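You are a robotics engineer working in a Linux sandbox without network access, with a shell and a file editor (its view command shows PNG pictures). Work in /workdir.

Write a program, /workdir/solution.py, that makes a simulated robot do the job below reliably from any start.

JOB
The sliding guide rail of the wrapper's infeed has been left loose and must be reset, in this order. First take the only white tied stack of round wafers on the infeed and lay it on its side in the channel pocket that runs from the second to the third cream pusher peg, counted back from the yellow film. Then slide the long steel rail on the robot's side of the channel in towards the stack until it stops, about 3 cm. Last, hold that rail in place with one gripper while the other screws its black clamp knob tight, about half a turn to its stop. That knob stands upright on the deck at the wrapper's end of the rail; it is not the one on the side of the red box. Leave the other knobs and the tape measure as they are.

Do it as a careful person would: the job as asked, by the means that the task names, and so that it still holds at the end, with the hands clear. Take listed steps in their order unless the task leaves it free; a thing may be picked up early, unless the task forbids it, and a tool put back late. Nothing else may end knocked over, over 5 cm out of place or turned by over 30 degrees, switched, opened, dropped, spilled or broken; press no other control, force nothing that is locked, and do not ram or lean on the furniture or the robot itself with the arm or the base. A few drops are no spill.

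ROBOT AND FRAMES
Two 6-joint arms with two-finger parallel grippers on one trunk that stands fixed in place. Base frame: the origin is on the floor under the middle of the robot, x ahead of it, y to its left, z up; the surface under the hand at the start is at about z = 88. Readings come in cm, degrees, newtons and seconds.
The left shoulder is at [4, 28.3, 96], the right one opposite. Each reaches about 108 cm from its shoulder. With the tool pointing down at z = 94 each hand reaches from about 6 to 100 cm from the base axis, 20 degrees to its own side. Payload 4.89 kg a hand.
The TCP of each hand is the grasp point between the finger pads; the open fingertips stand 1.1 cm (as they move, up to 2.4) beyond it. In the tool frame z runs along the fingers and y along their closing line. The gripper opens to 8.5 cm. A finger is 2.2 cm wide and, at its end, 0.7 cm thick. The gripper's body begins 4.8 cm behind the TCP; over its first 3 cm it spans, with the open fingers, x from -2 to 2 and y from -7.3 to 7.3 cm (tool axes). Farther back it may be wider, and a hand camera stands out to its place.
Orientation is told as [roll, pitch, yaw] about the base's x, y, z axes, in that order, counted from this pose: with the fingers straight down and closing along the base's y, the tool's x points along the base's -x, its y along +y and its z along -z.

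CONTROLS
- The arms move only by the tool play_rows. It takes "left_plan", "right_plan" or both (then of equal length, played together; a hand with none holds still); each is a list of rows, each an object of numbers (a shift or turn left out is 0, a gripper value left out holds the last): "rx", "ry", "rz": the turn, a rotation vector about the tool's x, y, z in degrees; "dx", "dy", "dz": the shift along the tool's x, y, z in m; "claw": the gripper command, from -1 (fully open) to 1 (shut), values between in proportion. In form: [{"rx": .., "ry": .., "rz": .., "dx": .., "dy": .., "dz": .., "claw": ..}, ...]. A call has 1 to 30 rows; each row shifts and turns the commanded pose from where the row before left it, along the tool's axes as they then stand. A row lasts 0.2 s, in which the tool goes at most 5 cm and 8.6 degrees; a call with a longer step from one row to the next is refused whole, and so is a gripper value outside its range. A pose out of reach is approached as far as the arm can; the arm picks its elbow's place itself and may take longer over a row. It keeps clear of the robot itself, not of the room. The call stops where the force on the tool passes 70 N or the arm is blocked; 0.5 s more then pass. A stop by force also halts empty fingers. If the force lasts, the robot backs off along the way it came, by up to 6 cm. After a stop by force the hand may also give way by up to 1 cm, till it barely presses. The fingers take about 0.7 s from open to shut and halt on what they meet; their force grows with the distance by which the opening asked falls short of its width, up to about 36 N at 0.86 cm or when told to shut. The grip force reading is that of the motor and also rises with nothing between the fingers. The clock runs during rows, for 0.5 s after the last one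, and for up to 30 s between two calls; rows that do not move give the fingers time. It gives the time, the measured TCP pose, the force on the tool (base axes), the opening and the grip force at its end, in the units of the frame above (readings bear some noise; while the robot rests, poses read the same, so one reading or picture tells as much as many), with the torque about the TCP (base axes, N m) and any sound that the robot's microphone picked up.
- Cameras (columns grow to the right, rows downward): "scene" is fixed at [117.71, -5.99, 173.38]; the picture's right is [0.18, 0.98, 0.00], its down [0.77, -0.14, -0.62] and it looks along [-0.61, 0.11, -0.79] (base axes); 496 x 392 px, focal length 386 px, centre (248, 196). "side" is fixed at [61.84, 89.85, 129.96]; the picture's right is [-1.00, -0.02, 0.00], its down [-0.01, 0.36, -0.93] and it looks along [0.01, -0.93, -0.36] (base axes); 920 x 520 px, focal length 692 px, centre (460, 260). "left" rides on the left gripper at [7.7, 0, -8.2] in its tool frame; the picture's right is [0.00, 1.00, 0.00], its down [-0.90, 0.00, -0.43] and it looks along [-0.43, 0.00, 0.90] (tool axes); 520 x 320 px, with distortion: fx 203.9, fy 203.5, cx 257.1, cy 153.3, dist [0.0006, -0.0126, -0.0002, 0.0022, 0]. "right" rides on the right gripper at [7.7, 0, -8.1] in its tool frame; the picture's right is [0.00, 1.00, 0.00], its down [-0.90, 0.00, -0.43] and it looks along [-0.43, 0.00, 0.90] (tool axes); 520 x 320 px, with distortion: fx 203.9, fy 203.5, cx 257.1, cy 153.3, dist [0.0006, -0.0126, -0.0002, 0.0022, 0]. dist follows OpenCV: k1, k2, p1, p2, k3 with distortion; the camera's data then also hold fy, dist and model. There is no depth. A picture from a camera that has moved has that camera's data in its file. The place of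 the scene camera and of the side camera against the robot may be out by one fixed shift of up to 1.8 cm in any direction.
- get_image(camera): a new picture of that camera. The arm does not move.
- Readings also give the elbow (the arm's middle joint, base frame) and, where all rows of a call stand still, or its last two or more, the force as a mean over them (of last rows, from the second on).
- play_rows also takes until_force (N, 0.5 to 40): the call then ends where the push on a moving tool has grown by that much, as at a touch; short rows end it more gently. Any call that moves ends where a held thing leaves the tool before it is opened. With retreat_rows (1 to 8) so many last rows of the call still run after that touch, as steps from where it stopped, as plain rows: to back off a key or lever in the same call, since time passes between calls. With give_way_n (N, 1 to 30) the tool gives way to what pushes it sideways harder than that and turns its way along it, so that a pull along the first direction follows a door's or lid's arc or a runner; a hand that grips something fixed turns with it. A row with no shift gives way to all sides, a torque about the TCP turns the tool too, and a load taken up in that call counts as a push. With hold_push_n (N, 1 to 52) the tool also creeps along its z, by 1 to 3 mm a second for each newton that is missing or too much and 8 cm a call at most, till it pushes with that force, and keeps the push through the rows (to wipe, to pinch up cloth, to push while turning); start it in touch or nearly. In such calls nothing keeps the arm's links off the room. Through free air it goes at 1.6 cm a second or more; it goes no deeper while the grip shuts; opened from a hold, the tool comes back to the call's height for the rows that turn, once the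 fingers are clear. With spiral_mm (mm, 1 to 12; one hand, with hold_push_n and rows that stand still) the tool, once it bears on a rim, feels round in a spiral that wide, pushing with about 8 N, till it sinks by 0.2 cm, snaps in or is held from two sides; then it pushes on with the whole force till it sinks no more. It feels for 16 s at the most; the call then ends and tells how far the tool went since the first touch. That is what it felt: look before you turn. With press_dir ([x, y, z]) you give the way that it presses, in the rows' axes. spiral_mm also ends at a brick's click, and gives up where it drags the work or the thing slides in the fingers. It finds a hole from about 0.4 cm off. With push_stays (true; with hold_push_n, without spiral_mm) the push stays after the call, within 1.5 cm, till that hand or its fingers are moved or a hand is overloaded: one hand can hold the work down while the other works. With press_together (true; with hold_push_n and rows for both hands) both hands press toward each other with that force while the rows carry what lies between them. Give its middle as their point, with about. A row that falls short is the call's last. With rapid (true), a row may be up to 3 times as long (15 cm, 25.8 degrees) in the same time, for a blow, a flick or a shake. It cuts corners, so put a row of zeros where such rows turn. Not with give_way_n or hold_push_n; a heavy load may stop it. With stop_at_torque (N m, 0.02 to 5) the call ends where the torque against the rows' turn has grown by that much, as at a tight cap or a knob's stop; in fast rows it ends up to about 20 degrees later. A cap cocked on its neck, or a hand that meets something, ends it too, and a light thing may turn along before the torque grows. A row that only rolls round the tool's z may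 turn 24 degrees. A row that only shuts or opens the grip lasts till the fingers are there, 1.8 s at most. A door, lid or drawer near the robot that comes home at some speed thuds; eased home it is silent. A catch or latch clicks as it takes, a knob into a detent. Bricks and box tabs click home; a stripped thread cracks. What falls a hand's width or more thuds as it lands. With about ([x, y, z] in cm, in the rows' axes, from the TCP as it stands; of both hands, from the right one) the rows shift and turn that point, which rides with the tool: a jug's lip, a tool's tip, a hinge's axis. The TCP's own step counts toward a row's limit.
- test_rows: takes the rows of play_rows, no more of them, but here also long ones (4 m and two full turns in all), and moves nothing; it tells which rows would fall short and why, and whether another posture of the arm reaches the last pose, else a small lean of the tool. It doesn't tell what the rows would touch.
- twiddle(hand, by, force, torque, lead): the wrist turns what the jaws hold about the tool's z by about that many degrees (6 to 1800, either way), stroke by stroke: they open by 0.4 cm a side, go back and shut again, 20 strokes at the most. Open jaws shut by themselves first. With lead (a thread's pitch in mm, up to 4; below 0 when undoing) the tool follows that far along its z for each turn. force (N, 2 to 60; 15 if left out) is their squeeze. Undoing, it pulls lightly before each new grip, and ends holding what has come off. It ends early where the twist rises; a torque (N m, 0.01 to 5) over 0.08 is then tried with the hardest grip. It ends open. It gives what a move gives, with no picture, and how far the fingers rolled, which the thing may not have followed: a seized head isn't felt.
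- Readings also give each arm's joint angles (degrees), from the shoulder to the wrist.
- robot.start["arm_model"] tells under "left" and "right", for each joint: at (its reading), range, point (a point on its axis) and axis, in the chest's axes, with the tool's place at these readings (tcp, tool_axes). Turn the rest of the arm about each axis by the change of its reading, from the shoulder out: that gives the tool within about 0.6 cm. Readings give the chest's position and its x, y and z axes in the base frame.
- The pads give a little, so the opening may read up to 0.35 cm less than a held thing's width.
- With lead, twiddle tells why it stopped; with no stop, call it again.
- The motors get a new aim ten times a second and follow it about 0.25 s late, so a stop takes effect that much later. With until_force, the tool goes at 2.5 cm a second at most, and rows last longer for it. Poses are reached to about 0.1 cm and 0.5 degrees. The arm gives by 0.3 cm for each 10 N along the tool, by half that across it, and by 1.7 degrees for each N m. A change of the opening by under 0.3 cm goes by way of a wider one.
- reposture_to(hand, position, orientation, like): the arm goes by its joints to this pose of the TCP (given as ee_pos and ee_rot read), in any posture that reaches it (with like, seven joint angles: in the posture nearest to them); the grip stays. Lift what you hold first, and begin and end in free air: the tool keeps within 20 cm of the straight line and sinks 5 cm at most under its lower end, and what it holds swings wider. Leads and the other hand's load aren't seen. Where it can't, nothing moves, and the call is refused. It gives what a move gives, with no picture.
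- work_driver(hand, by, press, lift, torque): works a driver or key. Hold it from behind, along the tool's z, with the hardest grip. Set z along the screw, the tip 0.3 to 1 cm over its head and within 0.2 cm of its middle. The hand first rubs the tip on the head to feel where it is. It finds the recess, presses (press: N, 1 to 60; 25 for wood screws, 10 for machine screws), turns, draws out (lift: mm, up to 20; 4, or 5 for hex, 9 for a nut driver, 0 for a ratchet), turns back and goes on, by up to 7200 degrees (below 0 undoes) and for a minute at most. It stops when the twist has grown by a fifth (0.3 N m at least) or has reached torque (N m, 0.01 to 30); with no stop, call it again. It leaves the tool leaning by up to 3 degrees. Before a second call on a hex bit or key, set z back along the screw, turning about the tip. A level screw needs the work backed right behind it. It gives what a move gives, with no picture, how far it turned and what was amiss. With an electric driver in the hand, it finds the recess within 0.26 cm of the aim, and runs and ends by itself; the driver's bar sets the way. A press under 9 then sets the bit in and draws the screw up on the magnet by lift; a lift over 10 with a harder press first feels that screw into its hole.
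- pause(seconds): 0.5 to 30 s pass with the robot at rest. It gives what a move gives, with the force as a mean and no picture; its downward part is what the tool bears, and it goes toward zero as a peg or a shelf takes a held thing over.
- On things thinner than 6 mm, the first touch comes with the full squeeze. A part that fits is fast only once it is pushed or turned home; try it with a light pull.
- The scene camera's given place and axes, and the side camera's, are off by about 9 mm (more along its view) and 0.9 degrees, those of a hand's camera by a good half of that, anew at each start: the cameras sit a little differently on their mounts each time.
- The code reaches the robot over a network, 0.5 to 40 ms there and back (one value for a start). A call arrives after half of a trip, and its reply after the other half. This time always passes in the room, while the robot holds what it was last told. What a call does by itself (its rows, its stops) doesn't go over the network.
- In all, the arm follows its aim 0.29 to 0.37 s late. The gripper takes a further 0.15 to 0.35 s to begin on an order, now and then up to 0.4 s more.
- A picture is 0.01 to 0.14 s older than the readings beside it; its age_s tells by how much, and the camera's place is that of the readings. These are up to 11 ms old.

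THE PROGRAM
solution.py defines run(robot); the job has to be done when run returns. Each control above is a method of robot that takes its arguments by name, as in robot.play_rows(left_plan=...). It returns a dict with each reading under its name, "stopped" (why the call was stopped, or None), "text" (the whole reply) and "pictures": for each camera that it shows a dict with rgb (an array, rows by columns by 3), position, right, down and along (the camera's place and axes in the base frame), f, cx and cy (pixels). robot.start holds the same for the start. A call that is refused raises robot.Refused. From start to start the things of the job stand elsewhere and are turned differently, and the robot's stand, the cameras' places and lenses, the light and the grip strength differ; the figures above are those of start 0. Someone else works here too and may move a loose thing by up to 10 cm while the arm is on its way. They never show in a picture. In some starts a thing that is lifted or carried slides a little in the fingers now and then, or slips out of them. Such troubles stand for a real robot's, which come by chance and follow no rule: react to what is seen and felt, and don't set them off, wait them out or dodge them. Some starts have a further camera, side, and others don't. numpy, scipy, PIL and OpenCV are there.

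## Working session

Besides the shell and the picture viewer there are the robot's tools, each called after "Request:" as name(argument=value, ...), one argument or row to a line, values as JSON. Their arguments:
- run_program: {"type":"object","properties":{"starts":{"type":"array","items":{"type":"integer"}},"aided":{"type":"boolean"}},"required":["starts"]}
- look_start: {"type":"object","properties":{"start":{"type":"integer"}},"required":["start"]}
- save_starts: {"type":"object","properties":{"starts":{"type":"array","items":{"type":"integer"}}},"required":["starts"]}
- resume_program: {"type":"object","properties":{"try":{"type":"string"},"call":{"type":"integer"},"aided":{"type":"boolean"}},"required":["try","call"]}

Start 0 reads:
clock: 0.0
left_ee_pos: [51.62, 21.86, 118.72]
left_ee_rot: [0.0, 0.0, 0.0]
left_contact_force: [0.6, -0.4, -0.2]
left_wrist_torque: [0.03, 0.01, 0.01]
left_grip_width: 8.52
left_gripper_force: 0.3
left_joint angles: [8.2, -1.2, 0.0, 84.7, 83.5, 90.0, 8.2]
left_elbow: [4.52, 41.37, 138.25]
right_ee_pos: [51.05, -23.15, 121.13]
right_ee_rot: [0.0, 0.0, 0.0]
right_contact_force: [-0.3, 0.6, -0.1]
right_wrist_torque: [0.02, -0.01, 0.0]
right_grip_width: 8.48
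right_gripper_force: 0.0
right_joint angles: [6.8, -2.2, 0.0, 82.1, 79.9, 90.0, 6.8]
right_elbow: [4.27, -41.57, 138.63]
chest position: [0.01, 0.01, 95.99]
chest axes: [[1.0, -0.0002, 0.0], [0.0002, 1.0, 0.0], [0.0, 0.0, 1.0]]
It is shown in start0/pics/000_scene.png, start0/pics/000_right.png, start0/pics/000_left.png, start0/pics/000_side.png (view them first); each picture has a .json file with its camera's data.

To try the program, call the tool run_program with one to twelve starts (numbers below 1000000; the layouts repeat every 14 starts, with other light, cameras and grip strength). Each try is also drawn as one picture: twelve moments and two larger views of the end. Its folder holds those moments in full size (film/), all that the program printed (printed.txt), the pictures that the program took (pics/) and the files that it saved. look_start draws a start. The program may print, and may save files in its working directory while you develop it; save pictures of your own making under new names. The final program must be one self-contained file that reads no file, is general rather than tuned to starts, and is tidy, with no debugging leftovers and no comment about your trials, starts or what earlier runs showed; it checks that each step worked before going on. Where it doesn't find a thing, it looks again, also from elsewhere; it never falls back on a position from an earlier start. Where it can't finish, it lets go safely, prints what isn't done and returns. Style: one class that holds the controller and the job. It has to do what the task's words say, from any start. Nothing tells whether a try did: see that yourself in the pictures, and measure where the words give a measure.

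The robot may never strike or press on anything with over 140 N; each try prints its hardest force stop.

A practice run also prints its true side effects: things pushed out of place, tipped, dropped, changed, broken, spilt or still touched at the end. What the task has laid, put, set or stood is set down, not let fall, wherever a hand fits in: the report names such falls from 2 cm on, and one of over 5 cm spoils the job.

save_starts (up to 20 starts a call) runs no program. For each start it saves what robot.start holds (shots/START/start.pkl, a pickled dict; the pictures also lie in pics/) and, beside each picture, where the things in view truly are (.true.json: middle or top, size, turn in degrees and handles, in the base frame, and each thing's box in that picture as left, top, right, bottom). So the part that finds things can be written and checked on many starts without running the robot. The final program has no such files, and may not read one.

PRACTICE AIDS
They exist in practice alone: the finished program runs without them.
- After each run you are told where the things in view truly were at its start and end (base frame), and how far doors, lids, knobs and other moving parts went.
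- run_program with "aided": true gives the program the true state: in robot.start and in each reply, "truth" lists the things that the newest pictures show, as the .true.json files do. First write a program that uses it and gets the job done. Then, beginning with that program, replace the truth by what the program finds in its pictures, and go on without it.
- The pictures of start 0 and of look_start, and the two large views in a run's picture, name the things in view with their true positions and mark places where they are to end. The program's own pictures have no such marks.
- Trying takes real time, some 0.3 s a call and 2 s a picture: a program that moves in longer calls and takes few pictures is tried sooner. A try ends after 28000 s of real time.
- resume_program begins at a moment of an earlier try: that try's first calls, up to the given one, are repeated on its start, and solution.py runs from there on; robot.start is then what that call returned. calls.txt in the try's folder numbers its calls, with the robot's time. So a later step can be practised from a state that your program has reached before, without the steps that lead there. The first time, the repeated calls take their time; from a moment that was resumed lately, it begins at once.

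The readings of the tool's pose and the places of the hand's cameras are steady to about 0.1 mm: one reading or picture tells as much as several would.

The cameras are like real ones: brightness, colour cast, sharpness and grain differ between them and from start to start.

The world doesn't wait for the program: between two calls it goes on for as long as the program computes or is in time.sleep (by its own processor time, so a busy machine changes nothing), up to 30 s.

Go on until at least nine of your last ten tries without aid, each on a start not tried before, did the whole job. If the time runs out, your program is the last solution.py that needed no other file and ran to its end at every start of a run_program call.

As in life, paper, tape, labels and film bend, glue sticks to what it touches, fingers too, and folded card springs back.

```bash
cd /workdir; ls -laR . | head -50; cat start0/pics/*.json; nproc; free -g; python3 -c "import cv2, scipy, numpy; print(cv2.__version__, scipy.__version__, numpy.__version__)"; pip list 2>/dev/null
```

```text
.:
total 16
drwxr-xr-x  4 agent agent 4096 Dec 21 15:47 .
drwxr-xr-x 22 root  root  4096 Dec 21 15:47 ..
drwxr-xr-x  2 agent agent 4096 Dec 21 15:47 pics
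drwxr-xr-x  3 agent agent 4096 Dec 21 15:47 start0

./pics:
total 8
drwxr-xr-x 2 agent agent 4096 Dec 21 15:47 .
drwxr-xr-x 4 agent agent 4096 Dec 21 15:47 ..

./start0:
total 12
drwxr-xr-x 3 agent agent 4096 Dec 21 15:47 .
drwxr-xr-x 4 agent agent 4096 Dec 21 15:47 ..
drwxr-xr-x 2 agent agent 4096 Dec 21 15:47 pics

./start0/pics:
total 1360
drwxr-xr-x 2 agent agent   4096 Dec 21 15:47 .
drwxr-xr-x 3 agent agent   4096 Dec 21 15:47 ..
-rw-r--r-- 1 agent agent    271 Jan  1  1970 000_left.json
-rw-r--r-- 1 agent agent 214046 Jan  1  1970 000_left.png
-rw-r--r-- 1 agent agent    275 Jan  1  1970 000_right.json
-rw-r--r-- 1 agent agent 229287 Jan  1  1970 000_right.png
-rw-r--r-- 1 agent agent    193 Jan  1  1970 000_scene.json
-rw-r--r-- 1 agent agent 302598 Jan  1  1970 000_scene.png
-rw-r--r-- 1 agent agent    196 Jan  1  1970 000_side.json
-rw-r--r-- 1 agent agent 617137 Jan  1  1970 000_side.png
{"position": [43.88, 21.9, 126.8], "right": [0.0002, 1.0, -0.0008], "down": [0.9025, 0.0002, 0.4308], "along": [0.4308, -0.0008, -0.9025], "f": 203.9, "cx": 257.1, "cy": 153.3, "fy": 203.5, "dist": [0.0006, -0.0126, -0.0002, 0.0022, 0], "model": "radial", "age_s": 0.119}{"position": [43.37, -23.23, 129.31], "right": [-0.0001, 1.0, -0.0006], "down": [0.9024, 0.0003, 0.4308], "along": [0.4308, -0.0005, -0.9024], "f": 203.9, "cx": 257.1, "cy": 153.3, "fy": 203.5, "dist": [0.0006, -0.0126, -0.0002, 0.0022, 0], "model": "radial", "age_s": 0.118}{"position": [117.71, -5.99, 173.38], "right": [0.1781, 0.984, 0.0], "down": [0.7735, -0.14, -0.6181], "along": [-0.6082, 0.1101, -0.7861], "f": 385.5, "cx": 248.0, "cy": 196.0, "age_s": 0.139}{"position": [61.84, 89.85, 129.96], "right": [-0.9999, -0.0152, 0.0], "down": [-0.0055, 0.3625, -0.932], "along": [0.0142, -0.9318, -0.3626], "f": 692.5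, "cx": 460.0, "cy": 260.0, "age_s": 0.125}2
               total        used        free      shared  buff/cache   available
Mem:               3           0           3           0           0           3
Swap:              0           0           0
4.12.0 1.16.1 2.3.5
```

View /workdir/start0/pics/000_scene.png

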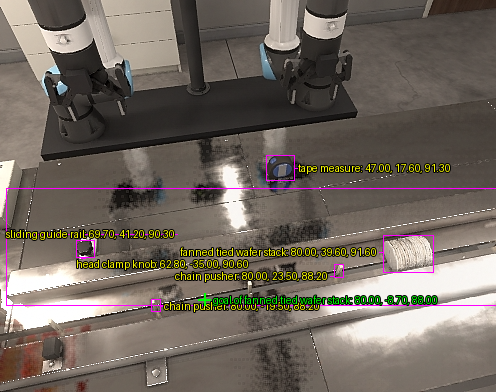

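View /workdir/start0/pics/000_side.png

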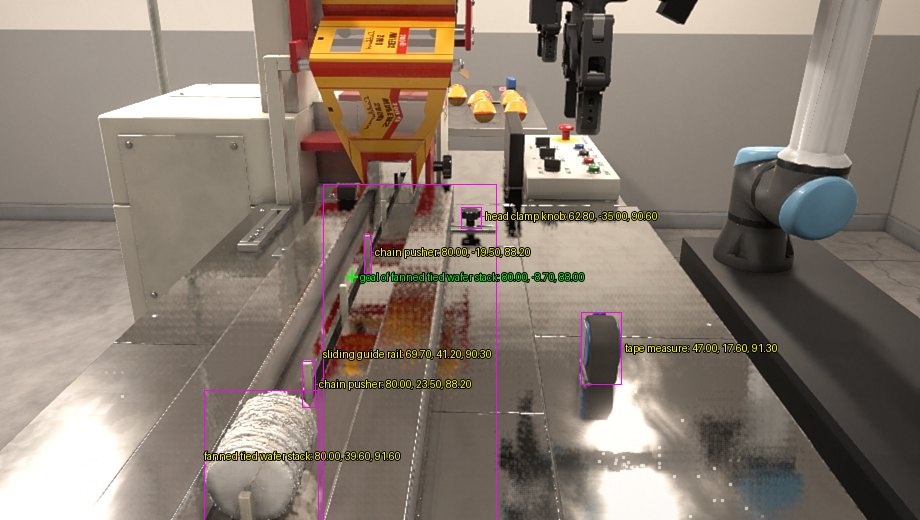

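View /workdir/start0/pics/000_left.png

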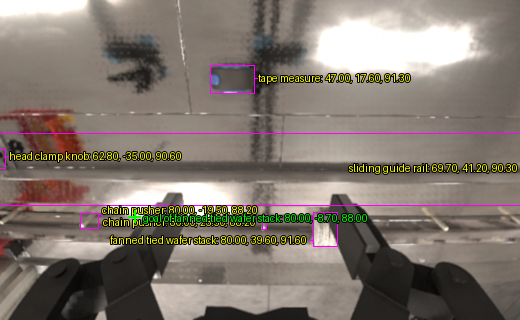

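View /workdir/start0/pics/000_right.png

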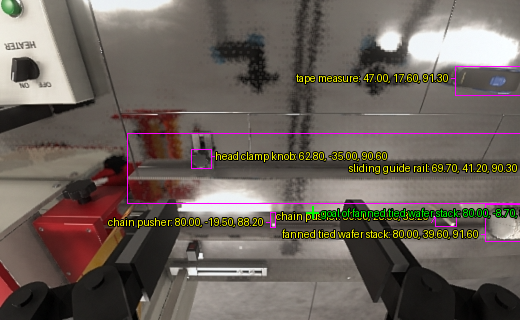

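Request:
save_starts(
  starts=[0,1,2,3,4,5,6,7,8,9,10,11,12,13,14,15,16,17,18,19],
)

```text
shots/0: start.pkl, pics/000_scene.true.json, pics/000_right.true.json, pics/000_left.true.json, pics/000_side.true.json
shots/1: start.pkl, pics/000_scene.true.json, pics/000_right.true.json, pics/000_left.true.json, pics/000_side.true.json
shots/2: start.pkl, pics/000_scene.true.json, pics/000_right.true.json, pics/000_left.true.json, pics/000_side.true.json
shots/3: start.pkl, pics/000_scene.true.json, pics/000_right.true.json, pics/000_left.true.json, pics/000_side.true.json
shots/4: start.pkl, pics/000_scene.true.json, pics/000_right.true.json, pics/000_left.true.json, pics/000_side.true.json
shots/5: start.pkl, pics/000_scene.true.json, pics/000_right.true.json, pics/000_left.true.json, pics/000_side.true.json
shots/6: start.pkl, pics/000_scene.true.json, pics/000_right.true.json, pics/000_left.true.json, pics/000_side.true.json
shots/7: start.pkl, pics/000_scene.true.json, pics/000_right.true.json, pics/000_left.true.json, pics/000_side.true.json
shots/8: start.pkl, pics/000_scene.true.json, pics/000_right.true.json, pics/000_left.true.json, pics/000_side.true.json
shots/9: start.pkl, pics/000_scene.true.json, pics/000_right.true.json, pics/000_left.true.json, pics/000_side.true.json
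shots/10: start.pkl, pics/000_scene.true.json, pics/000_right.true.json, pics/000_left.true.json, pics/000_side.true.json
shots/11: start.pkl, pics/000_scene.true.json, pics/000_right.true.json, pics/000_left.true.json, pics/000_side.true.json
shots/12: start.pkl, pics/000_scene.true.json, pics/000_right.true.json, pics/000_left.true.json, pics/000_side.true.json
shots/13: start.pkl, pics/000_scene.true.json, pics/000_right.true.json, pics/000_left.true.json, pics/000_side.true.json
shots/14: start.pkl, pics/000_scene.true.json, pics/000_right.true.json, pics/000_left.true.json, pics/000_side.true.json
shots/15: start.pkl, pics/000_scene.true.json, pics/000_right.true.json, pics/000_left.true.json, pics/000_side.true.json
shots/16: start.pkl, pics/000_scene.true.json, pics/000_right.true.json, pics/000_left.true.json, pics/000_side.true.json
shots/17: start.pkl, pics/000_scene.true.json, pics/000_right.true.json, pics/000_left.true.json, pics/000_side.true.json
shots/18: start.pkl, pics/000_scene.true.json, pics/000_right.true.json, pics/000_left.true.json, pics/000_side.true.json
shots/19: start.pkl, pics/000_scene.true.json, pics/000_right.true.json, pics/000_left.true.json, pics/000_side.true.json
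```

```bash
cd /workdir; ls -R shots/0; for f in shots/0/pics/*.true.json; do echo $f; cat $f; echo; done; python3 -c "
import pickle
s=pickle.load(open('shots/0/start.pkl','rb'))
for k,v in s.items():
    if k=='pictures':
        for c,p in v.items(): print(c,{a:(b if a!='rgb' else b.shape) for a,b in p.items()})
    else: print(k,repr(v))
"
```

```text
shots/0:
pics
start.pkl

shots/0/pics:
000_left.json
000_left.png
000_left.true.json
000_right.json
000_right.png
000_right.true.json
000_scene.json
000_scene.png
000_scene.true.json
000_side.json
000_side.png
000_side.true.json
shots/0/pics/000_left.true.json
{"time_s": 0.0, "things": [{"name": "fanned tied wafer stack", "centre": [80.0, 39.6, 91.6], "size": [9.0, 7.4, 7.4], "yaw": -90.0, "tilt": 2, "foot_top_z": [87.8, 95.4], "box": [313, 212, 337, 246]}, {"name": "head feed pocket", "top": [80.0, -8.7, 88.0], "size": [19.6, 7.8], "yaw": -90.0}, {"name": "sliding guide rail", "centre": [69.7, 41.2, 90.3], "handles": [[69.8, 5.0, 91.0]], "moves": "slides", "axis": [-1.0, 0.0, 0.0], "now": 3.0, "shut_open": [0.0, 3.0], "box": [-26, 133, 546, 205]}, {"name": "head clamp knob", "centre": [62.8, -35.0, 90.6], "handles": [[62.8, -35.0, 90.9]], "moves": "turns", "axis": [0.0, 0.0, 1.0], "pivot": [62.8, -35.0, 88.0], "now": 170.0, "shut_open": [0.0, 180.0], "box": [-22, 149, 5, 168]}, {"name": "tape measure", "centre": [47.0, 17.6, 91.3], "size": [7.2, 3.2, 6.7], "yaw": -90.0, "tilt": 1, "foot_top_z": [88.0, 94.7], "box": [210, 65, 254, 93]}, {"name": "chain pusher", "centre": [80.0, 23.5, 88.2], "moves": "slides", "axis": [0.0, 0.0, 1.0], "now": -0.0, "shut_open": [-10.4, 0.4], "box": [262, 214, 266, 229]}, {"name": "chain pusher", "centre": [80.0, -19.5, 88.2], "moves": "slides", "axis": [0.0, 0.0, 1.0], "now": -0.0, "shut_open":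 [-10.4, 0.4], "box": [80, 213, 98, 228]}]}
shots/0/pics/000_right.true.json
{"time_s": 0.0, "things": [{"name": "fanned tied wafer stack", "centre": [80.0, 39.6, 91.6], "size": [9.0, 7.4, 7.4], "yaw": -90.0, "tilt": 2, "foot_top_z": [87.8, 95.4], "box": [485, 204, 545, 241]}, {"name": "head feed pocket", "top": [80.0, -8.7, 88.0], "size": [19.6, 7.8], "yaw": -90.0}, {"name": "sliding guide rail", "centre": [69.7, 41.2, 90.3], "handles": [[69.8, 5.0, 91.0]], "moves": "slides", "axis": [-1.0, 0.0, 0.0], "now": 3.0, "shut_open": [0.0, 3.0], "box": [127, 133, 546, 203]}, {"name": "head clamp knob", "centre": [62.8, -35.0, 90.6], "handles": [[62.8, -35.0, 90.9]], "moves": "turns", "axis": [0.0, 0.0, 1.0], "pivot": [62.8, -35.0, 88.0], "now": 170.0, "shut_open": [0.0, 180.0], "box": [191, 149, 211, 168]}, {"name": "tape measure", "centre": [47.0, 17.6, 91.3], "size": [7.2, 3.2, 6.7], "yaw": -90.0, "tilt": 1, "foot_top_z": [88.0, 94.7], "box": [455, 66, 524, 95]}, {"name": "chain pusher", "centre": [80.0, 23.5, 88.2], "moves": "slides", "axis": [0.0, 0.0, 1.0], "now": -0.0, "shut_open": [-10.4, 0.4], "box": [435, 211, 456, 226]}, {"name": "chain pusher", "centre": [80.0, -19.5, 88.2], "moves": "slides", "axis": [0.0, 0.0, 1.0], "now": -0.0, "shut_open": [-10.4, 0.4], "box": [270, 212, 275, 227]}]}
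shots/0/pics/000_scene.true.json
{"time_s": 0.0, "things": [{"name": "fanned tied wafer stack", "centre": [80.0, 39.6, 91.6], "size": [9.0, 7.4, 7.4], "yaw": -90.0, "tilt": 2, "foot_top_z": [87.8, 95.4], "box": [383, 235, 433, 272]}, {"name": "head feed pocket", "top": [80.0, -8.7, 88.0], "size": [19.6, 7.8], "yaw": -90.0}, {"name": "sliding guide rail", "centre": [69.7, 41.2, 90.3], "handles": [[69.8, 5.0, 91.0]], "moves": "slides", "axis": [-1.0, 0.0, 0.0], "now": 3.0, "shut_open": [0.0, 3.0], "box": [6, 188, 496, 305]}, {"name": "head clamp knob", "centre": [62.8, -35.0, 90.6], "handles": [[62.8, -35.0, 90.9]], "moves": "turns", "axis": [0.0, 0.0, 1.0], "pivot": [62.8, -35.0, 88.0], "now": 170.0, "shut_open": [0.0, 180.0], "box": [76, 240, 94, 257]}, {"name": "tape measure", "centre": [47.0, 17.6, 91.3], "size": [7.2, 3.2, 6.7], "yaw": -90.0, "tilt": 1, "foot_top_z": [88.0, 94.7], "box": [266, 155, 294, 180]}, {"name": "chain pusher", "centre": [80.0, 23.5, 88.2], "moves": "slides", "axis": [0.0, 0.0, 1.0], "now": -0.0, "shut_open": [-10.4, 0.4], "box": [334, 264, 343, 277]}, {"name": "chain pusher", "centre": [80.0, -19.5, 88.2], "moves": "slides", "axis": [0.0, 0.0, 1.0], "now": -0.0, "shut_open": [-10.4, 0.4], "box": [151, 299, 160, 311]}]}
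shots/0/pics/000_side.true.json
{"time_s": 0.0, "things": [{"name": "fanned tied wafer stack", "centre": [80.0, 39.6, 91.6], "size": [9.0, 7.4, 7.4], "yaw": -90.0, "tilt": 2, "foot_top_z": [87.8, 95.4], "box": [204, 390, 318, 520]}, {"name": "head feed pocket", "top": [80.0, -8.7, 88.0], "size": [19.6, 7.8], "yaw": -90.0}, {"name": "sliding guide rail", "centre": [69.7, 41.2, 90.3], "handles": [[69.8, 5.0, 91.0]], "moves": "slides", "axis": [-1.0, 0.0, 0.0], "now": 3.0, "shut_open": [0.0, 3.0], "box": [323, 184, 496, 520]}, {"name": "head clamp knob", "centre": [62.8, -35.0, 90.6], "handles": [[62.8, -35.0, 90.9]], "moves": "turns", "axis": [0.0, 0.0, 1.0], "pivot": [62.8, -35.0, 88.0], "now": 170.0, "shut_open": [0.0, 180.0], "box": [461, 207, 481, 228]}, {"name": "tape measure", "centre": [47.0, 17.6, 91.3], "size": [7.2, 3.2, 6.7], "yaw": -90.0, "tilt": 1, "foot_top_z": [88.0, 94.7], "box": [581, 312, 621, 384]}, {"name": "chain pusher", "centre": [80.0, 23.5, 88.2], "moves": "slides", "axis": [0.0, 0.0, 1.0], "now": -0.0, "shut_open": [-10.4, 0.4], "box": [302, 361, 315, 407]}, {"name": "chain pusher", "centre": [80.0, -19.5, 88.2], "moves": "slides", "axis": [0.0, 0.0, 1.0], "now": -0.0, "shut_open": [-10.4, 0.4], "box": [364, 234, 371, 273]}]}
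stopped None
text 'clock: 0.0\nleft_ee_pos: [51.62, 21.86, 118.72]\nleft_ee_rot: [0.0, 0.0, 0.0]\nleft_contact_force: [0.6, -0.4, -0.2]\nleft_wrist_torque: [0.03, 0.01, 0.01]\nleft_grip_width: 8.52\nleft_gripper_force: 0.3\nleft_joint angles: [8.2, -1.2, 0.0, 84.7, 83.5, 90.0, 8.2]\nleft_elbow: [4.52, 41.37, 138.25]\nright_ee_pos: [51.05, -23.15, 121.13]\nright_ee_rot: [0.0, 0.0, 0.0]\nright_contact_force: [-0.3, 0.6, -0.1]\nright_wrist_torque: [0.02, -0.01, 0.0]\nright_grip_width: 8.48\nright_gripper_force: 0.0\nright_joint angles: [6.8, -2.2, 0.0, 82.1, 79.9, 90.0, 6.8]\nright_elbow: [4.27, -41.57, 138.63]\nchest position: [0.01, 0.01, 95.99]\nchest axes: [[1.0, -0.0002, 0.0], [0.0002, 1.0, 0.0], [0.0, 0.0, 1.0]]'
clock 0.0
left_ee_pos [51.62, 21.86, 118.72]
left_ee_rot [0.0, 0.0, 0.0]
left_contact_force [0.6, -0.4, -0.2]
left_wrist_torque [0.03, 0.01, 0.01]
left_grip_width 8.52
left_gripper_force 0.3
left_joint angles [8.2, -1.2, 0.0, 84.7, 83.5, 90.0, 8.2]
left_elbow [4.52, 41.37, 138.25]
right_ee_pos [51.05, -23.15, 121.13]
right_ee_rot [0.0, 0.0, 0.0]
right_contact_force [-0.3, 0.6, -0.1]
right_wrist_torque [0.02, -0.01, 0.0]
right_grip_width 8.48
right_gripper_force 0.0
right_joint angles [6.8, -2.2, 0.0, 82.1, 79.9, 90.0, 6.8]
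right_elbow [4.27, -41.57, 138.63]
chest position [0.01, 0.01, 95.99]
chest axes [[1.0, -0.0002, 0.0], [0.0002, 1.0, 0.0], [0.0, 0.0, 1.0]]
scene {'position': array([117.71,  -5.99, 173.38]), 'right': array([0.1781, 0.984 , 0.    ]), 'down': array([ 0.7735, -0.14  , -0.6181]), 'along': array([-0.6082,  0.1101, -0.7861]), 'f': 385.5, 'cx': 248.0, 'cy': 196.0, 'age_s': 0.139, 'rgb': (392, 496, 3)}
right {'position': array([ 43.37, -23.23, 129.31]), 'right': array([-1.e-04,  1.e+00, -6.e-04]), 'down': array([9.024e-01, 3.000e-04, 4.308e-01]), 'along': array([ 4.308e-01, -5.000e-04, -9.024e-01]), 'f': 203.9, 'cx': 257.1, 'cy': 153.3, 'fy': 203.5, 'dist': array([ 0.0006, -0.0126, -0.0002,  0.0022,  0.    ]), 'model': 'radial', 'age_s': 0.118, 'rgb': (320, 520, 3)}
left {'position': array([ 43.88,  21.9 , 126.8 ]), 'right': array([ 2.e-04,  1.e+00, -8.e-04]), 'down': array([9.025e-01, 2.000e-04, 4.308e-01]), 'along': array([ 4.308e-01, -8.000e-04, -9.025e-01]), 'f': 203.9, 'cx': 257.1, 'cy': 153.3, 'fy': 203.5, 'dist': array([ 0.0006, -0.0126, -0.0002,  0.0022,  0.    ]), 'model': 'radial', 'age_s': 0.119, 'rgb': (320, 520, 3)}
side {'position': array([ 61.84,  89.85, 129.96]), 'right': array([-0.9999, -0.0152,  0.    ]), 'down': array([-0.0055,  0.3625, -0.932 ]), 'along': array([ 0.0142, -0.9318, -0.3626]), 'f': 692.5, 'cx': 460.0, 'cy': 260.0, 'age_s': 0.125, 'rgb': (520, 920, 3)}
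arm_model {'left': {'at': [8.23, -1.23, 0.0, 84.73, 83.5, 90.0, 8.22], 'range': [[-170.0, 170.0], [-95.0, 112.0], [0.0, 0.0], [2.0, 164.0], [-66.0, 273.0], [-170.0, 170.0], [-175.0, 175.0]], 'point': [[6.0, 42.0, 0.0], [4.02, 28.34, 0.0], [4.02, 28.34, 0.0], [5.0, 41.44, 42.49], [43.54, 35.86, 46.93], [41.72, 23.29, 46.93], [51.62, 21.86, 36.93]], 'axis': [[0.0, 0.0, -1.0], [0.1432, 0.9897, 0.0], [0.0, 0.0, 0.0], [0.1432, 0.9897, 0.0], [-0.1432, -0.9897, 0.0], [0.9897, -0.1432, 0.0], [0.0, 0.0001, 1.0]], 'slides': [False, False, False, False, False, False, False], 'tcp': [51.62, 21.86, 22.72], 'tool_axes': [[-1.0, 0.0002, 0.0], [0.0002, 1.0, -0.0001], [0.0, -0.0001, -1.0]]}, 'right': {'at': [6.79, -2.19, 0.0, 82.11, 79.92, 90.0, 6.79], 'range': [[-170.0, 170.0], [-95.0, 112.0], [0.0, 0.0], [2.0, 164.0], [-66.0, 273.0], [-170.0, 170.0], [-175.0, 175.0]], 'point': [[6.0, -42.0, 0.0], [4.37, -28.3, 0.0], [4.37, -28.3, 0.0], [4.3, -41.5, 42.47], [42.63, -36.94, 49.33], [41.13, -24.33, 49.33], [51.06, -23.14, 39.33]], 'axis': [[0.0, 0.0, 1.0], [-0.1182, 0.993, 0.0], [0.0, 0.0, 0.0], [-0.1182, 0.993, 0.0], [0.1182, -0.993, 0.0], [-0.993, -0.1182, 0.0], [0.0, 0.0, -1.0]], 'slides': [False, False, False, False, False, False, False], 'tcp': [51.06, -23.14, 25.13], 'tool_axes': [[-1.0, 0.0001, 0.0], [0.0001, 1.0, 0.0], [0.0, 0.0, -1.0]]}}
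```

```bash
cd /workdir; cat > dump.py <<'E'
import pickle,json,glob,sys
for n in map(int,sys.argv[1:]):
    s=pickle.load(open(f'shots/{n}/start.pkl','rb'))
    print('==',n,s['left_ee_pos'],s['right_ee_pos'],s['chest position'],list(s['pictures']), s['pictures']['scene']['position'], s['pictures']['left']['f'],s['pictures']['left']['rgb'].shape)
    seen={}
    for f in glob.glob(f'shots/{n}/pics/*.true.json'):
        for t in json.load(open(f))['things']:
            t.pop('box',None)
            seen[json.dumps(t)]=t
    for t in sorted(seen.values(),key=lambda t:t['name']):
        print('   ',t['name'],t.get('centre',t.get('top')),{k:t[k] for k in ('size','yaw','now','handles','axis','tilt') if k in t})
E
python3 dump.py $(seq 0 19)
```

```text
== 0 [51.62, 21.86, 118.72] [51.05, -23.15, 121.13] [0.01, 0.01, 95.99] ['scene', 'right', 'left', 'side'] [117.71  -5.99 173.38] 203.9 (320, 520, 3)
    chain pusher [80.0, 23.5, 88.2] {'now': -0.0, 'axis': [0.0, 0.0, 1.0]}
    chain pusher [80.0, -19.5, 88.2] {'now': -0.0, 'axis': [0.0, 0.0, 1.0]}
    fanned tied wafer stack [80.0, 39.6, 91.6] {'size': [9.0, 7.4, 7.4], 'yaw': -90.0, 'tilt': 2}
    head clamp knob [62.8, -35.0, 90.6] {'now': 170.0, 'handles': [[62.8, -35.0, 90.9]], 'axis': [0.0, 0.0, 1.0]}
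    head feed pocket [80.0, -8.7, 88.0] {'size': [19.6, 7.8], 'yaw': -90.0}
    sliding guide rail [69.7, 41.2, 90.3] {'now': 3.0, 'handles': [[69.8, 5.0, 91.0]], 'axis': [-1.0, 0.0, 0.0]}
    tape measure [47.0, 17.6, 91.3] {'size': [7.2, 3.2, 6.7], 'yaw': -90.0, 'tilt': 1}
== 1 [49.86, 25.63, 117.37] [45.17, -14.54, 119.34] [0.01, -0.0, 96.0] ['scene', 'right', 'left', 'side'] [1.2582e+02 1.4000e-01 1.7047e+02] 203.9 (320, 520, 3)
    fanned tied wafer stack [83.4, 36.8, 91.8] {'size': [9.0, 7.4, 7.4], 'yaw': -134.0, 'tilt': 0}
    head clamp knob [67.8, -35.0, 90.6] {'now': 170.0, 'handles': [[67.8, -35.0, 90.9]], 'axis': [0.0, 0.0, 1.0]}
    head feed pocket [85.0, -8.7, 88.0] {'size': [19.6, 7.8], 'yaw': -90.0}
    sliding guide rail [74.7, 41.3, 90.3] {'now': 3.0, 'handles': [[74.7, 5.0, 91.0]], 'axis': [-1.0, 0.0, 0.0]}
    tape measure [69.6, 35.0, 91.4] {'size': [7.2, 3.2, 6.7], 'yaw': -90.0, 'tilt': 4}
== 2 [53.39, 17.13, 116.54] [51.66, -29.58, 119.67] [-0.01, -0.0, 96.0] ['scene', 'right', 'left', 'side'] [114.23  91.13 174.33] 203.9 (320, 520, 3)
    chain pusher [85.0, 18.5, 88.2] {'now': -0.0, 'axis': [0.0, 0.0, 1.0]}
    fanned tied wafer stack [84.6, 35.9, 91.7] {'size': [9.0, 7.4, 7.4], 'yaw': -4.0, 'tilt': 0}
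    head clamp knob [67.8, -40.0, 90.6] {'now': 170.0, 'handles': [[67.8, -40.0, 90.9]], 'axis': [0.0, 0.0, 1.0]}
    head feed pocket [85.0, -13.7, 88.0] {'size': [19.6, 7.8], 'yaw': -90.0}
    heater switch [50.0, -66.0, 94.1] {'now': 60.0, 'handles': [[50.0, -66.0, 94.8]], 'axis': [0.0, 0.0, -1.0]}
    sliding guide rail [74.7, 36.2, 90.3] {'now': 3.0, 'handles': [[74.7, 0.0, 91.0]], 'axis': [-1.0, 0.0, 0.0]}
    tape measure [52.0, 26.5, 91.3] {'size': [7.2, 3.2, 6.7], 'yaw': -90.0, 'tilt': 1}
== 3 [40.14, 62.08, 117.13] [43.16, -19.61, 123.29] [-0.0, 0.01, 96.01] ['scene', 'right', 'left', 'side'] [113.2   80.04 157.95] 203.9 (320, 520, 3)
    fanned tied wafer stack [83.6, 37.8, 91.7] {'size': [9.0, 7.4, 7.4], 'yaw': 93.0, 'tilt': 0}
    head clamp knob [67.8, -35.0, 90.6] {'now': 170.0, 'handles': [[67.8, -35.0, 90.9]], 'axis': [0.0, 0.0, 1.0]}
    head feed pocket [85.0, -8.7, 88.0] {'size': [19.6, 7.8], 'yaw': -90.0}
    sliding guide rail [74.7, 41.2, 90.3] {'now': 3.0, 'handles': [[74.8, 5.0, 91.0]], 'axis': [-1.0, 0.0, 0.0]}
    tape measure [45.4, 35.0, 91.3] {'size': [7.2, 3.2, 6.7], 'yaw': -90.0, 'tilt': 1}
== 4 [44.29, 17.0, 121.56] [51.34, -22.51, 119.84] [0.0, 0.01, 95.99] ['scene', 'right', 'left', 'side'] [ 78.51  62.42 161.93] 203.9 (320, 520, 3)
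    chain pusher [80.0, -24.5, 88.2] {'now': -0.0, 'axis': [0.0, 0.0, 1.0]}
    fanned tied wafer stack [78.1, 24.0, 91.7] {'size': [9.0, 7.4, 7.4], 'yaw': 9.0, 'tilt': 0}
    head clamp knob [62.8, -40.0, 90.6] {'now': 170.0, 'handles': [[62.8, -40.0, 90.9]], 'axis': [0.0, 0.0, 1.0]}
    head feed pocket [80.0, -13.7, 88.0] {'size': [19.6, 7.8], 'yaw': -90.0}
    sliding guide rail [69.7, 36.2, 90.3] {'now': 3.0, 'handles': [[69.7, 0.0, 91.0]], 'axis': [-1.0, 0.0, 0.0]}
    tape measure [47.0, 20.7, 91.3] {'size': [7.2, 3.2, 6.7], 'yaw': -90.0, 'tilt': 1}
== 5 [52.31, 20.15, 120.46] [45.68, -32.5, 124.72] [0.0, 0.0, 96.02] ['scene', 'right', 'left', 'side'] [111.23 -21.38 174.96] 203.9 (320, 520, 3)
    chain pusher [80.0, 13.6, 88.2] {'now': -0.0, 'axis': [0.0, 0.0, 1.0]}
    fanned tied wafer stack [79.5, 19.4, 91.7] {'size': [9.0, 7.4, 7.4], 'yaw': 0.0, 'tilt': 0}
    head clamp knob [62.8, -45.0, 90.6] {'now': 170.0, 'handles': [[62.8, -45.0, 90.9]], 'axis': [0.0, 0.0, 1.0]}
    head feed pocket [80.0, -18.7, 88.0] {'size': [19.6, 7.8], 'yaw': -90.0}
    sliding guide rail [69.7, 31.3, 90.3] {'now': 3.0, 'handles': [[69.8, -5.0, 91.0]], 'axis': [-1.0, 0.0, 0.0]}
    tape measure [47.0, 14.3, 91.3] {'size': [7.2, 3.2, 6.7], 'yaw': -90.0, 'tilt': 1}
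== 6 [51.01, 23.26, 121.11] [51.28, -28.19, 121.1] [-0.01, 0.0, 95.99] ['scene', 'right', 'left', 'side'] [ 90.84  65.84 155.93] 203.9 (320, 520, 3)
    chain pusher [80.0, -24.5, 88.2] {'now': -0.0, 'axis': [0.0, 0.0, 1.0]}
    chain pusher [80.0, 18.5, 88.2] {'now': -0.0, 'axis': [0.0, 0.0, 1.0]}
    fanned tied wafer stack [80.0, 34.6, 91.6] {'size': [9.0, 7.4, 7.4], 'yaw': -90.0, 'tilt': 2}
    head clamp knob [62.8, -40.0, 90.6] {'now': 170.0, 'handles': [[62.8, -40.0, 90.9]], 'axis': [0.0, 0.0, 1.0]}
    head feed pocket [80.0, -13.7, 88.0] {'size': [19.6, 7.8], 'yaw': -90.0}
    sliding guide rail [69.7, 36.3, 90.3] {'now': 3.0, 'handles': [[69.8, 0.0, 91.0]], 'axis': [-1.0, 0.0, 0.0]}
    tape measure [35.5, 30.2, 91.3] {'size': [7.2, 3.2, 6.7], 'yaw': -94.0, 'tilt': 1}
== 7 [51.9, 21.19, 119.33] [41.07, -23.65, 126.32] [0.01, 0.01, 95.99] ['scene', 'right', 'left', 'side'] [104.18  35.06 172.2 ] 203.9 (320, 520, 3)
    chain pusher [75.0, 18.5, 88.2] {'now': -0.0, 'axis': [0.0, 0.0, 1.0]}
    chain pusher [75.0, 40.0, 88.2] {'now': -0.0, 'axis': [0.0, 0.0, 1.0]}
    fanned tied wafer stack [75.0, 34.6, 91.6] {'size': [9.0, 7.4, 7.4], 'yaw': -90.0, 'tilt': 2}
    head clamp knob [57.8, -40.0, 90.6] {'now': 170.0, 'handles': [[57.8, -40.0, 90.9]], 'axis': [0.0, 0.0, 1.0]}
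    head feed pocket [75.0, -13.7, 88.0] {'size': [19.6, 7.8], 'yaw': -90.0}
    sliding guide rail [64.7, 36.2, 90.3] {'now': 3.0, 'handles': [[64.7, 0.0, 91.0]], 'axis': [-1.0, 0.0, 0.0]}
    tape measure [42.0, 24.3, 91.3] {'size': [7.2, 3.2, 6.7], 'yaw': -90.0, 'tilt': 1}
== 8 [52.09, 20.71, 116.85] [36.72, -12.55, 126.65] [-0.01, 0.01, 96.0] ['scene', 'right', 'left', 'side'] [106.36  63.95 149.55] 203.9 (320, 520, 3)
    chain pusher [80.0, 23.5, 88.2] {'now': -0.0, 'axis': [0.0, 0.0, 1.0]}
    chain pusher [80.0, 2.0, 88.2] {'now': -0.0, 'axis': [0.0, 0.0, 1.0]}
    fanned tied wafer stack [79.1, 33.6, 91.7] {'size': [9.0, 7.4, 7.4], 'yaw': -71.0, 'tilt': 0}
    head clamp knob [62.8, -35.0, 90.6] {'now': 170.0, 'handles': [[62.8, -35.0, 90.9]], 'axis': [0.0, 0.0, 1.0]}
    head feed pocket [80.0, -8.7, 88.0] {'size': [19.6, 7.8], 'yaw': -90.0}
    sliding guide rail [69.7, 41.2, 90.3] {'now': 3.0, 'handles': [[69.8, 5.0, 91.0]], 'axis': [-1.0, 0.0, 0.0]}
    tape measure [41.5, 35.0, 91.3] {'size': [7.2, 3.2, 6.7], 'yaw': -90.0, 'tilt': 1}
== 9 [37.26, 10.83, 126.53] [43.6, -18.73, 123.4] [0.01, 0.0, 96.0] ['scene', 'right', 'left', 'side'] [ 82.55  71.15 149.56] 203.9 (320, 520, 3)
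    fanned tied wafer stack [78.7, 24.4, 91.7] {'size': [9.0, 7.4, 7.4], 'yaw': -175.0, 'tilt': 0}
    head clamp knob [62.8, -40.0, 90.6] {'now': 170.0, 'handles': [[62.8, -40.0, 90.9]], 'axis': [0.0, 0.0, 1.0]}
    head feed pocket [80.0, -13.7, 88.0] {'size': [19.6, 7.8], 'yaw': -90.0}
    sliding guide rail [69.7, 36.3, 90.3] {'now': 3.0, 'handles': [[69.8, 0.0, 91.0]], 'axis': [-1.0, 0.0, 0.0]}
    tape measure [47.0, 24.8, 91.3] {'size': [7.2, 3.2, 6.7], 'yaw': -90.0, 'tilt': 1}
== 10 [53.68, 16.17, 117.3] [51.27, -28.19, 117.3] [-0.01, 0.0, 95.99] ['scene', 'right', 'left', 'side'] [ 94.65  43.85 171.32] 203.9 (320, 520, 3)
    chain pusher [80.0, 18.5, 88.2] {'now': -0.0, 'axis': [0.0, 0.0, 1.0]}
    chain pusher [80.0, -24.5, 88.2] {'now': -0.0, 'axis': [0.0, 0.0, 1.0]}
    chain pusher [80.0, -3.0, 88.2] {'now': -0.0, 'axis': [0.0, 0.0, 1.0]}
    chain pusher [80.0, -46.0, 88.2] {'now': -0.0, 'axis': [0.0, 0.0, 1.0]}
    fanned tied wafer stack [78.5, 12.0, 91.7] {'size': [9.0, 7.4, 7.4], 'yaw': 57.0, 'tilt': 0}
    head clamp knob [62.8, -40.0, 90.6] {'now': 170.0, 'handles': [[62.8, -40.0, 90.9]], 'axis': [0.0, 0.0, 1.0]}
    head feed pocket [80.0, -13.7, 88.0] {'size': [19.6, 7.8], 'yaw': -90.0}
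    heater switch [45.0, -66.0, 94.1] {'now': 60.0, 'handles': [[45.0, -66.0, 94.8]], 'axis': [0.0, 0.0, -1.0]}
    sliding guide rail [69.7, 36.3, 90.3] {'now': 3.0, 'handles': [[69.7, 0.0, 91.0]], 'axis': [-1.0, 0.0, 0.0]}
    tape measure [32.3, 29.7, 91.3] {'size': [7.2, 3.2, 6.7], 'yaw': -90.0, 'tilt': 1}
== 11 [52.74, 18.97, 117.75] [51.73, -21.6, 118.92] [0.02, -0.0, 96.01] ['scene', 'right', 'left', 'side'] [117.8   84.71 169.34] 203.9 (320, 520, 3)
    chain pusher [75.0, 18.5, 88.2] {'now': -0.0, 'axis': [0.0, 0.0, 1.0]}
    chain pusher [75.0, -24.5, 88.2] {'now': -0.0, 'axis': [0.0, 0.0, 1.0]}
    chain pusher [75.0, 40.0, 88.2] {'now': -0.0, 'axis': [0.0, 0.0, 1.0]}
    chain pusher [75.0, -3.0, 88.2] {'now': -0.0, 'axis': [0.0, 0.0, 1.0]}
    fanned tied wafer stack [73.4, 33.7, 91.7] {'size': [9.0, 7.4, 7.4], 'yaw': -99.0, 'tilt': 0}
    head clamp knob [57.8, -40.0, 90.6] {'now': 170.0, 'handles': [[57.8, -40.0, 90.9]], 'axis': [0.0, 0.0, 1.0]}
    head feed pocket [75.0, -13.7, 88.0] {'size': [19.6, 7.8], 'yaw': -90.0}
    sliding guide rail [64.7, 36.2, 90.3] {'now': 3.0, 'handles': [[64.7, 0.0, 91.0]], 'axis': [-1.0, 0.0, 0.0]}
    tape measure [42.0, 47.9, 91.3] {'size': [7.2, 3.2, 6.7], 'yaw': -90.0, 'tilt': 1}
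== 12 [46.46, 9.57, 119.46] [51.28, -28.21, 119.48] [0.01, -0.01, 95.98] ['scene', 'right', 'left', 'side'] [ 80.17  39.7  174.47] 203.9 (320, 520, 3)
    chain pusher [75.0, -29.5, 88.2] {'now': -0.0, 'axis': [0.0, 0.0, 1.0]}
    chain pusher [75.0, 13.5, 88.2] {'now': -0.0, 'axis': [0.0, 0.0, 1.0]}
    chain pusher [75.0, -8.0, 88.2] {'now': -0.0, 'axis': [0.0, 0.0, 1.0]}
    fanned tied wafer stack [73.2, 19.4, 91.7] {'size': [9.0, 7.4, 7.4], 'yaw': 99.0, 'tilt': 0}
    head clamp knob [57.8, -45.0, 90.6] {'now': 170.0, 'handles': [[57.8, -45.0, 90.9]], 'axis': [0.0, 0.0, 1.0]}
    head feed pocket [75.0, -18.7, 88.0] {'size': [19.6, 7.8], 'yaw': -90.0}
    sliding guide rail [64.7, 31.3, 90.3] {'now': 3.0, 'handles': [[64.7, -5.0, 91.0]], 'axis': [-1.0, 0.0, 0.0]}
    tape measure [35.6, 24.4, 91.3] {'size': [7.2, 3.2, 6.7], 'yaw': -94.0, 'tilt': 1}
== 13 [53.13, 17.88, 119.3] [51.25, -28.19, 119.27] [0.0, -0.01, 96.0] ['scene', 'right', 'left', 'side'] [ 99.61  44.64 161.37] 203.9 (320, 520, 3)
    chain pusher [75.0, 13.6, 88.2] {'now': -0.0, 'axis': [0.0, 0.0, 1.0]}
    chain pusher [75.0, -29.4, 88.2] {'now': -0.0, 'axis': [0.0, 0.0, 1.0]}
    chain pusher [75.0, 35.1, 88.2] {'now': -0.0, 'axis': [0.0, 0.0, 1.0]}
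    chain pusher [75.0, -7.9, 88.2] {'now': -0.0, 'axis': [0.0, 0.0, 1.0]}
    fanned tied wafer stack [75.0, 29.6, 91.6] {'size': [9.0, 7.4, 7.4], 'yaw': -90.0, 'tilt': 2}
    head clamp knob [57.8, -45.0, 90.6] {'now': 170.0, 'handles': [[57.8, -45.0, 90.9]], 'axis': [0.0, 0.0, 1.0]}
    head feed pocket [75.0, -18.7, 88.0] {'size': [19.6, 7.8], 'yaw': -90.0}
    sliding guide rail [64.7, 31.3, 90.3] {'now': 3.0, 'handles': [[64.8, -5.0, 91.0]], 'axis': [-1.0, 0.0, 0.0]}
    tape measure [31.8, 24.5, 91.3] {'size': [7.2, 3.2, 6.7], 'yaw': -92.0, 'tilt': 1}
== 14 [52.63, 19.29, 119.75] [50.0, -25.35, 123.03] [0.01, -0.0, 96.0] ['scene', 'right', 'left', 'side'] [140.05 -20.39 198.6 ] 203.9 (320, 520, 3)
    chain pusher [80.0, 23.5, 88.2] {'now': -0.0, 'axis': [0.0, 0.0, 1.0]}
    fanned tied wafer stack [80.0, 39.6, 91.6] {'size': [9.0, 7.4, 7.4], 'yaw': -90.0, 'tilt': 2}
    head clamp knob [62.8, -35.0, 90.6] {'now': 170.0, 'handles': [[62.8, -35.0, 90.9]], 'axis': [0.0, 0.0, 1.0]}
    head feed pocket [80.0, -8.7, 88.0] {'size': [19.6, 7.8], 'yaw': -90.0}
    sliding guide rail [69.7, 41.2, 90.3] {'now': 3.0, 'handles': [[69.8, 5.0, 91.0]], 'axis': [-1.0, 0.0, 0.0]}
    tape measure [47.0, 17.6, 91.3] {'size': [7.2, 3.2, 6.7], 'yaw': -90.0, 'tilt': 1}
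== 15 [52.96, 18.36, 119.48] [52.16, -20.55, 120.92] [0.01, 0.01, 96.01] ['scene', 'right', 'left', 'side'] [119.04  27.75 171.75] 203.9 (320, 520, 3)
    fanned tied wafer stack [83.4, 36.8, 91.8] {'size': [9.0, 7.4, 7.4], 'yaw': -134.0, 'tilt': 0}
    head clamp knob [67.8, -35.0, 90.6] {'now': 170.0, 'handles': [[67.8, -35.0, 90.9]], 'axis': [0.0, 0.0, 1.0]}
    head feed pocket [85.0, -8.7, 88.0] {'size': [19.6, 7.8], 'yaw': -90.0}
    sliding guide rail [74.7, 41.2, 90.3] {'now': 3.0, 'handles': [[74.8, 5.0, 91.0]], 'axis': [-1.0, 0.0, 0.0]}
    tape measure [69.6, 35.0, 91.4] {'size': [7.2, 3.2, 6.7], 'yaw': -90.0, 'tilt': 4}
== 16 [51.51, 22.12, 118.55] [48.75, -27.66, 123.35] [0.01, -0.01, 96.0] ['scene', 'right', 'left', 'side'] [133.91  27.73 156.65] 203.9 (320, 520, 3)
    fanned tied wafer stack [84.6, 35.9, 91.7] {'size': [9.0, 7.4, 7.4], 'yaw': -4.0, 'tilt': 0}
    head clamp knob [67.8, -40.0, 90.6] {'now': 170.0, 'handles': [[67.8, -40.0, 90.9]], 'axis': [0.0, 0.0, 1.0]}
    head feed pocket [85.0, -13.7, 88.0] {'size': [19.6, 7.8], 'yaw': -90.0}
    sliding guide rail [74.7, 36.2, 90.3] {'now': 3.0, 'handles': [[74.7, 0.0, 91.0]], 'axis': [-1.0, 0.0, 0.0]}
    tape measure [52.0, 26.5, 91.3] {'size': [7.2, 3.2, 6.7], 'yaw': -90.0, 'tilt': 1}
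== 17 [44.44, 16.54, 124.82] [52.17, -20.49, 120.39] [-0.01, 0.0, 95.99] ['scene', 'right', 'left', 'side'] [122.04  34.31 167.41] 203.9 (320, 520, 3)
    fanned tied wafer stack [83.6, 37.8, 91.7] {'size': [9.0, 7.4, 7.4], 'yaw': 93.0, 'tilt': 0}
    head clamp knob [67.8, -35.0, 90.6] {'now': 170.0, 'handles': [[67.8, -35.0, 90.9]], 'axis': [0.0, 0.0, 1.0]}
    head feed pocket [85.0, -8.7, 88.0] {'size': [19.6, 7.8], 'yaw': -90.0}
    sliding guide rail [74.7, 41.2, 90.3] {'now': 3.0, 'handles': [[74.8, 5.0, 91.0]], 'axis': [-1.0, 0.0, 0.0]}
    tape measure [45.4, 35.0, 91.3] {'size': [7.2, 3.2, 6.7], 'yaw': -90.0, 'tilt': 1}
== 18 [45.84, 12.17, 122.86] [40.28, -25.04, 126.65] [-0.01, 0.02, 96.0] ['scene', 'right', 'left', 'side'] [110.86  23.07 174.11] 203.9 (320, 520, 3)
    fanned tied wafer stack [78.1, 24.0, 91.7] {'size': [9.0, 7.4, 7.4], 'yaw': 9.0, 'tilt': 0}
    head clamp knob [62.8, -40.0, 90.6] {'now': 170.0, 'handles': [[62.8, -40.0, 90.9]], 'axis': [0.0, 0.0, 1.0]}
    head feed pocket [80.0, -13.7, 88.0] {'size': [19.6, 7.8], 'yaw': -90.0}
    sliding guide rail [69.7, 36.2, 90.3] {'now': 3.0, 'handles': [[69.7, 0.0, 91.0]], 'axis': [-1.0, 0.0, 0.0]}
    tape measure [47.0, 20.7, 91.3] {'size': [7.2, 3.2, 6.7], 'yaw': -90.0, 'tilt': 1}
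== 19 [52.5, 19.62, 119.41] [49.03, -27.15, 124.06] [-0.01, 0.0, 96.01] ['scene', 'right', 'left', 'side'] [102.28  56.53 149.92] 203.9 (320, 520, 3)
    chain pusher [80.0, 13.5, 88.2] {'now': -0.0, 'axis': [0.0, 0.0, 1.0]}
    chain pusher [80.0, 35.0, 88.2] {'now': -0.0, 'axis': [0.0, 0.0, 1.0]}
    fanned tied wafer stack [79.5, 19.4, 91.7] {'size': [9.0, 7.4, 7.4], 'yaw': 0.0, 'tilt': 0}
    head clamp knob [62.8, -45.0, 90.6] {'now': 170.0, 'handles': [[62.8, -45.0, 90.9]], 'axis': [0.0, 0.0, 1.0]}
    head feed pocket [80.0, -18.7, 88.0] {'size': [19.6, 7.8], 'yaw': -90.0}
    sliding guide rail [69.7, 31.2, 90.3] {'now': 3.0, 'handles': [[69.7, -5.0, 91.0]], 'axis': [-1.0, 0.0, 0.0]}
    tape measure [47.0, 14.3, 91.3] {'size': [7.2, 3.2, 6.7], 'yaw': -90.0, 'tilt': 1}
```

```bash
cd /workdir; python3 -c "
import cv2,numpy as np
ims=[cv2.imread(f'shots/{n}/pics/000_scene.png') for n in range(12)]
print([i.shape for i in ims])
ims=[cv2.resize(i,(496,392)) for i in ims]
cv2.imwrite('/tmp/a.png',np.vstack([np.hstack(ims[i*4:i*4+4]) for i in range(3)]))
cv2.imwrite('/tmp/b.png',cv2.resize(cv2.imread('shots/0/pics/000_scene.png'),None,fx=3,fy=3,interpolation=cv2.INTER_CUBIC))
cv2.imwrite('/tmp/c.png',cv2.resize(cv2.imread('shots/0/pics/000_side.png'),None,fx=2,fy=2,interpolation=cv2.INTER_CUBIC))
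"
```

```text
[(392, 496, 3), (392, 496, 3), (392, 496, 3), (392, 496, 3), (392, 496, 3), (392, 496, 3), (392, 496, 3), (392, 496, 3), (392, 496, 3), (392, 496, 3), (392, 496, 3), (392, 496, 3)]
```

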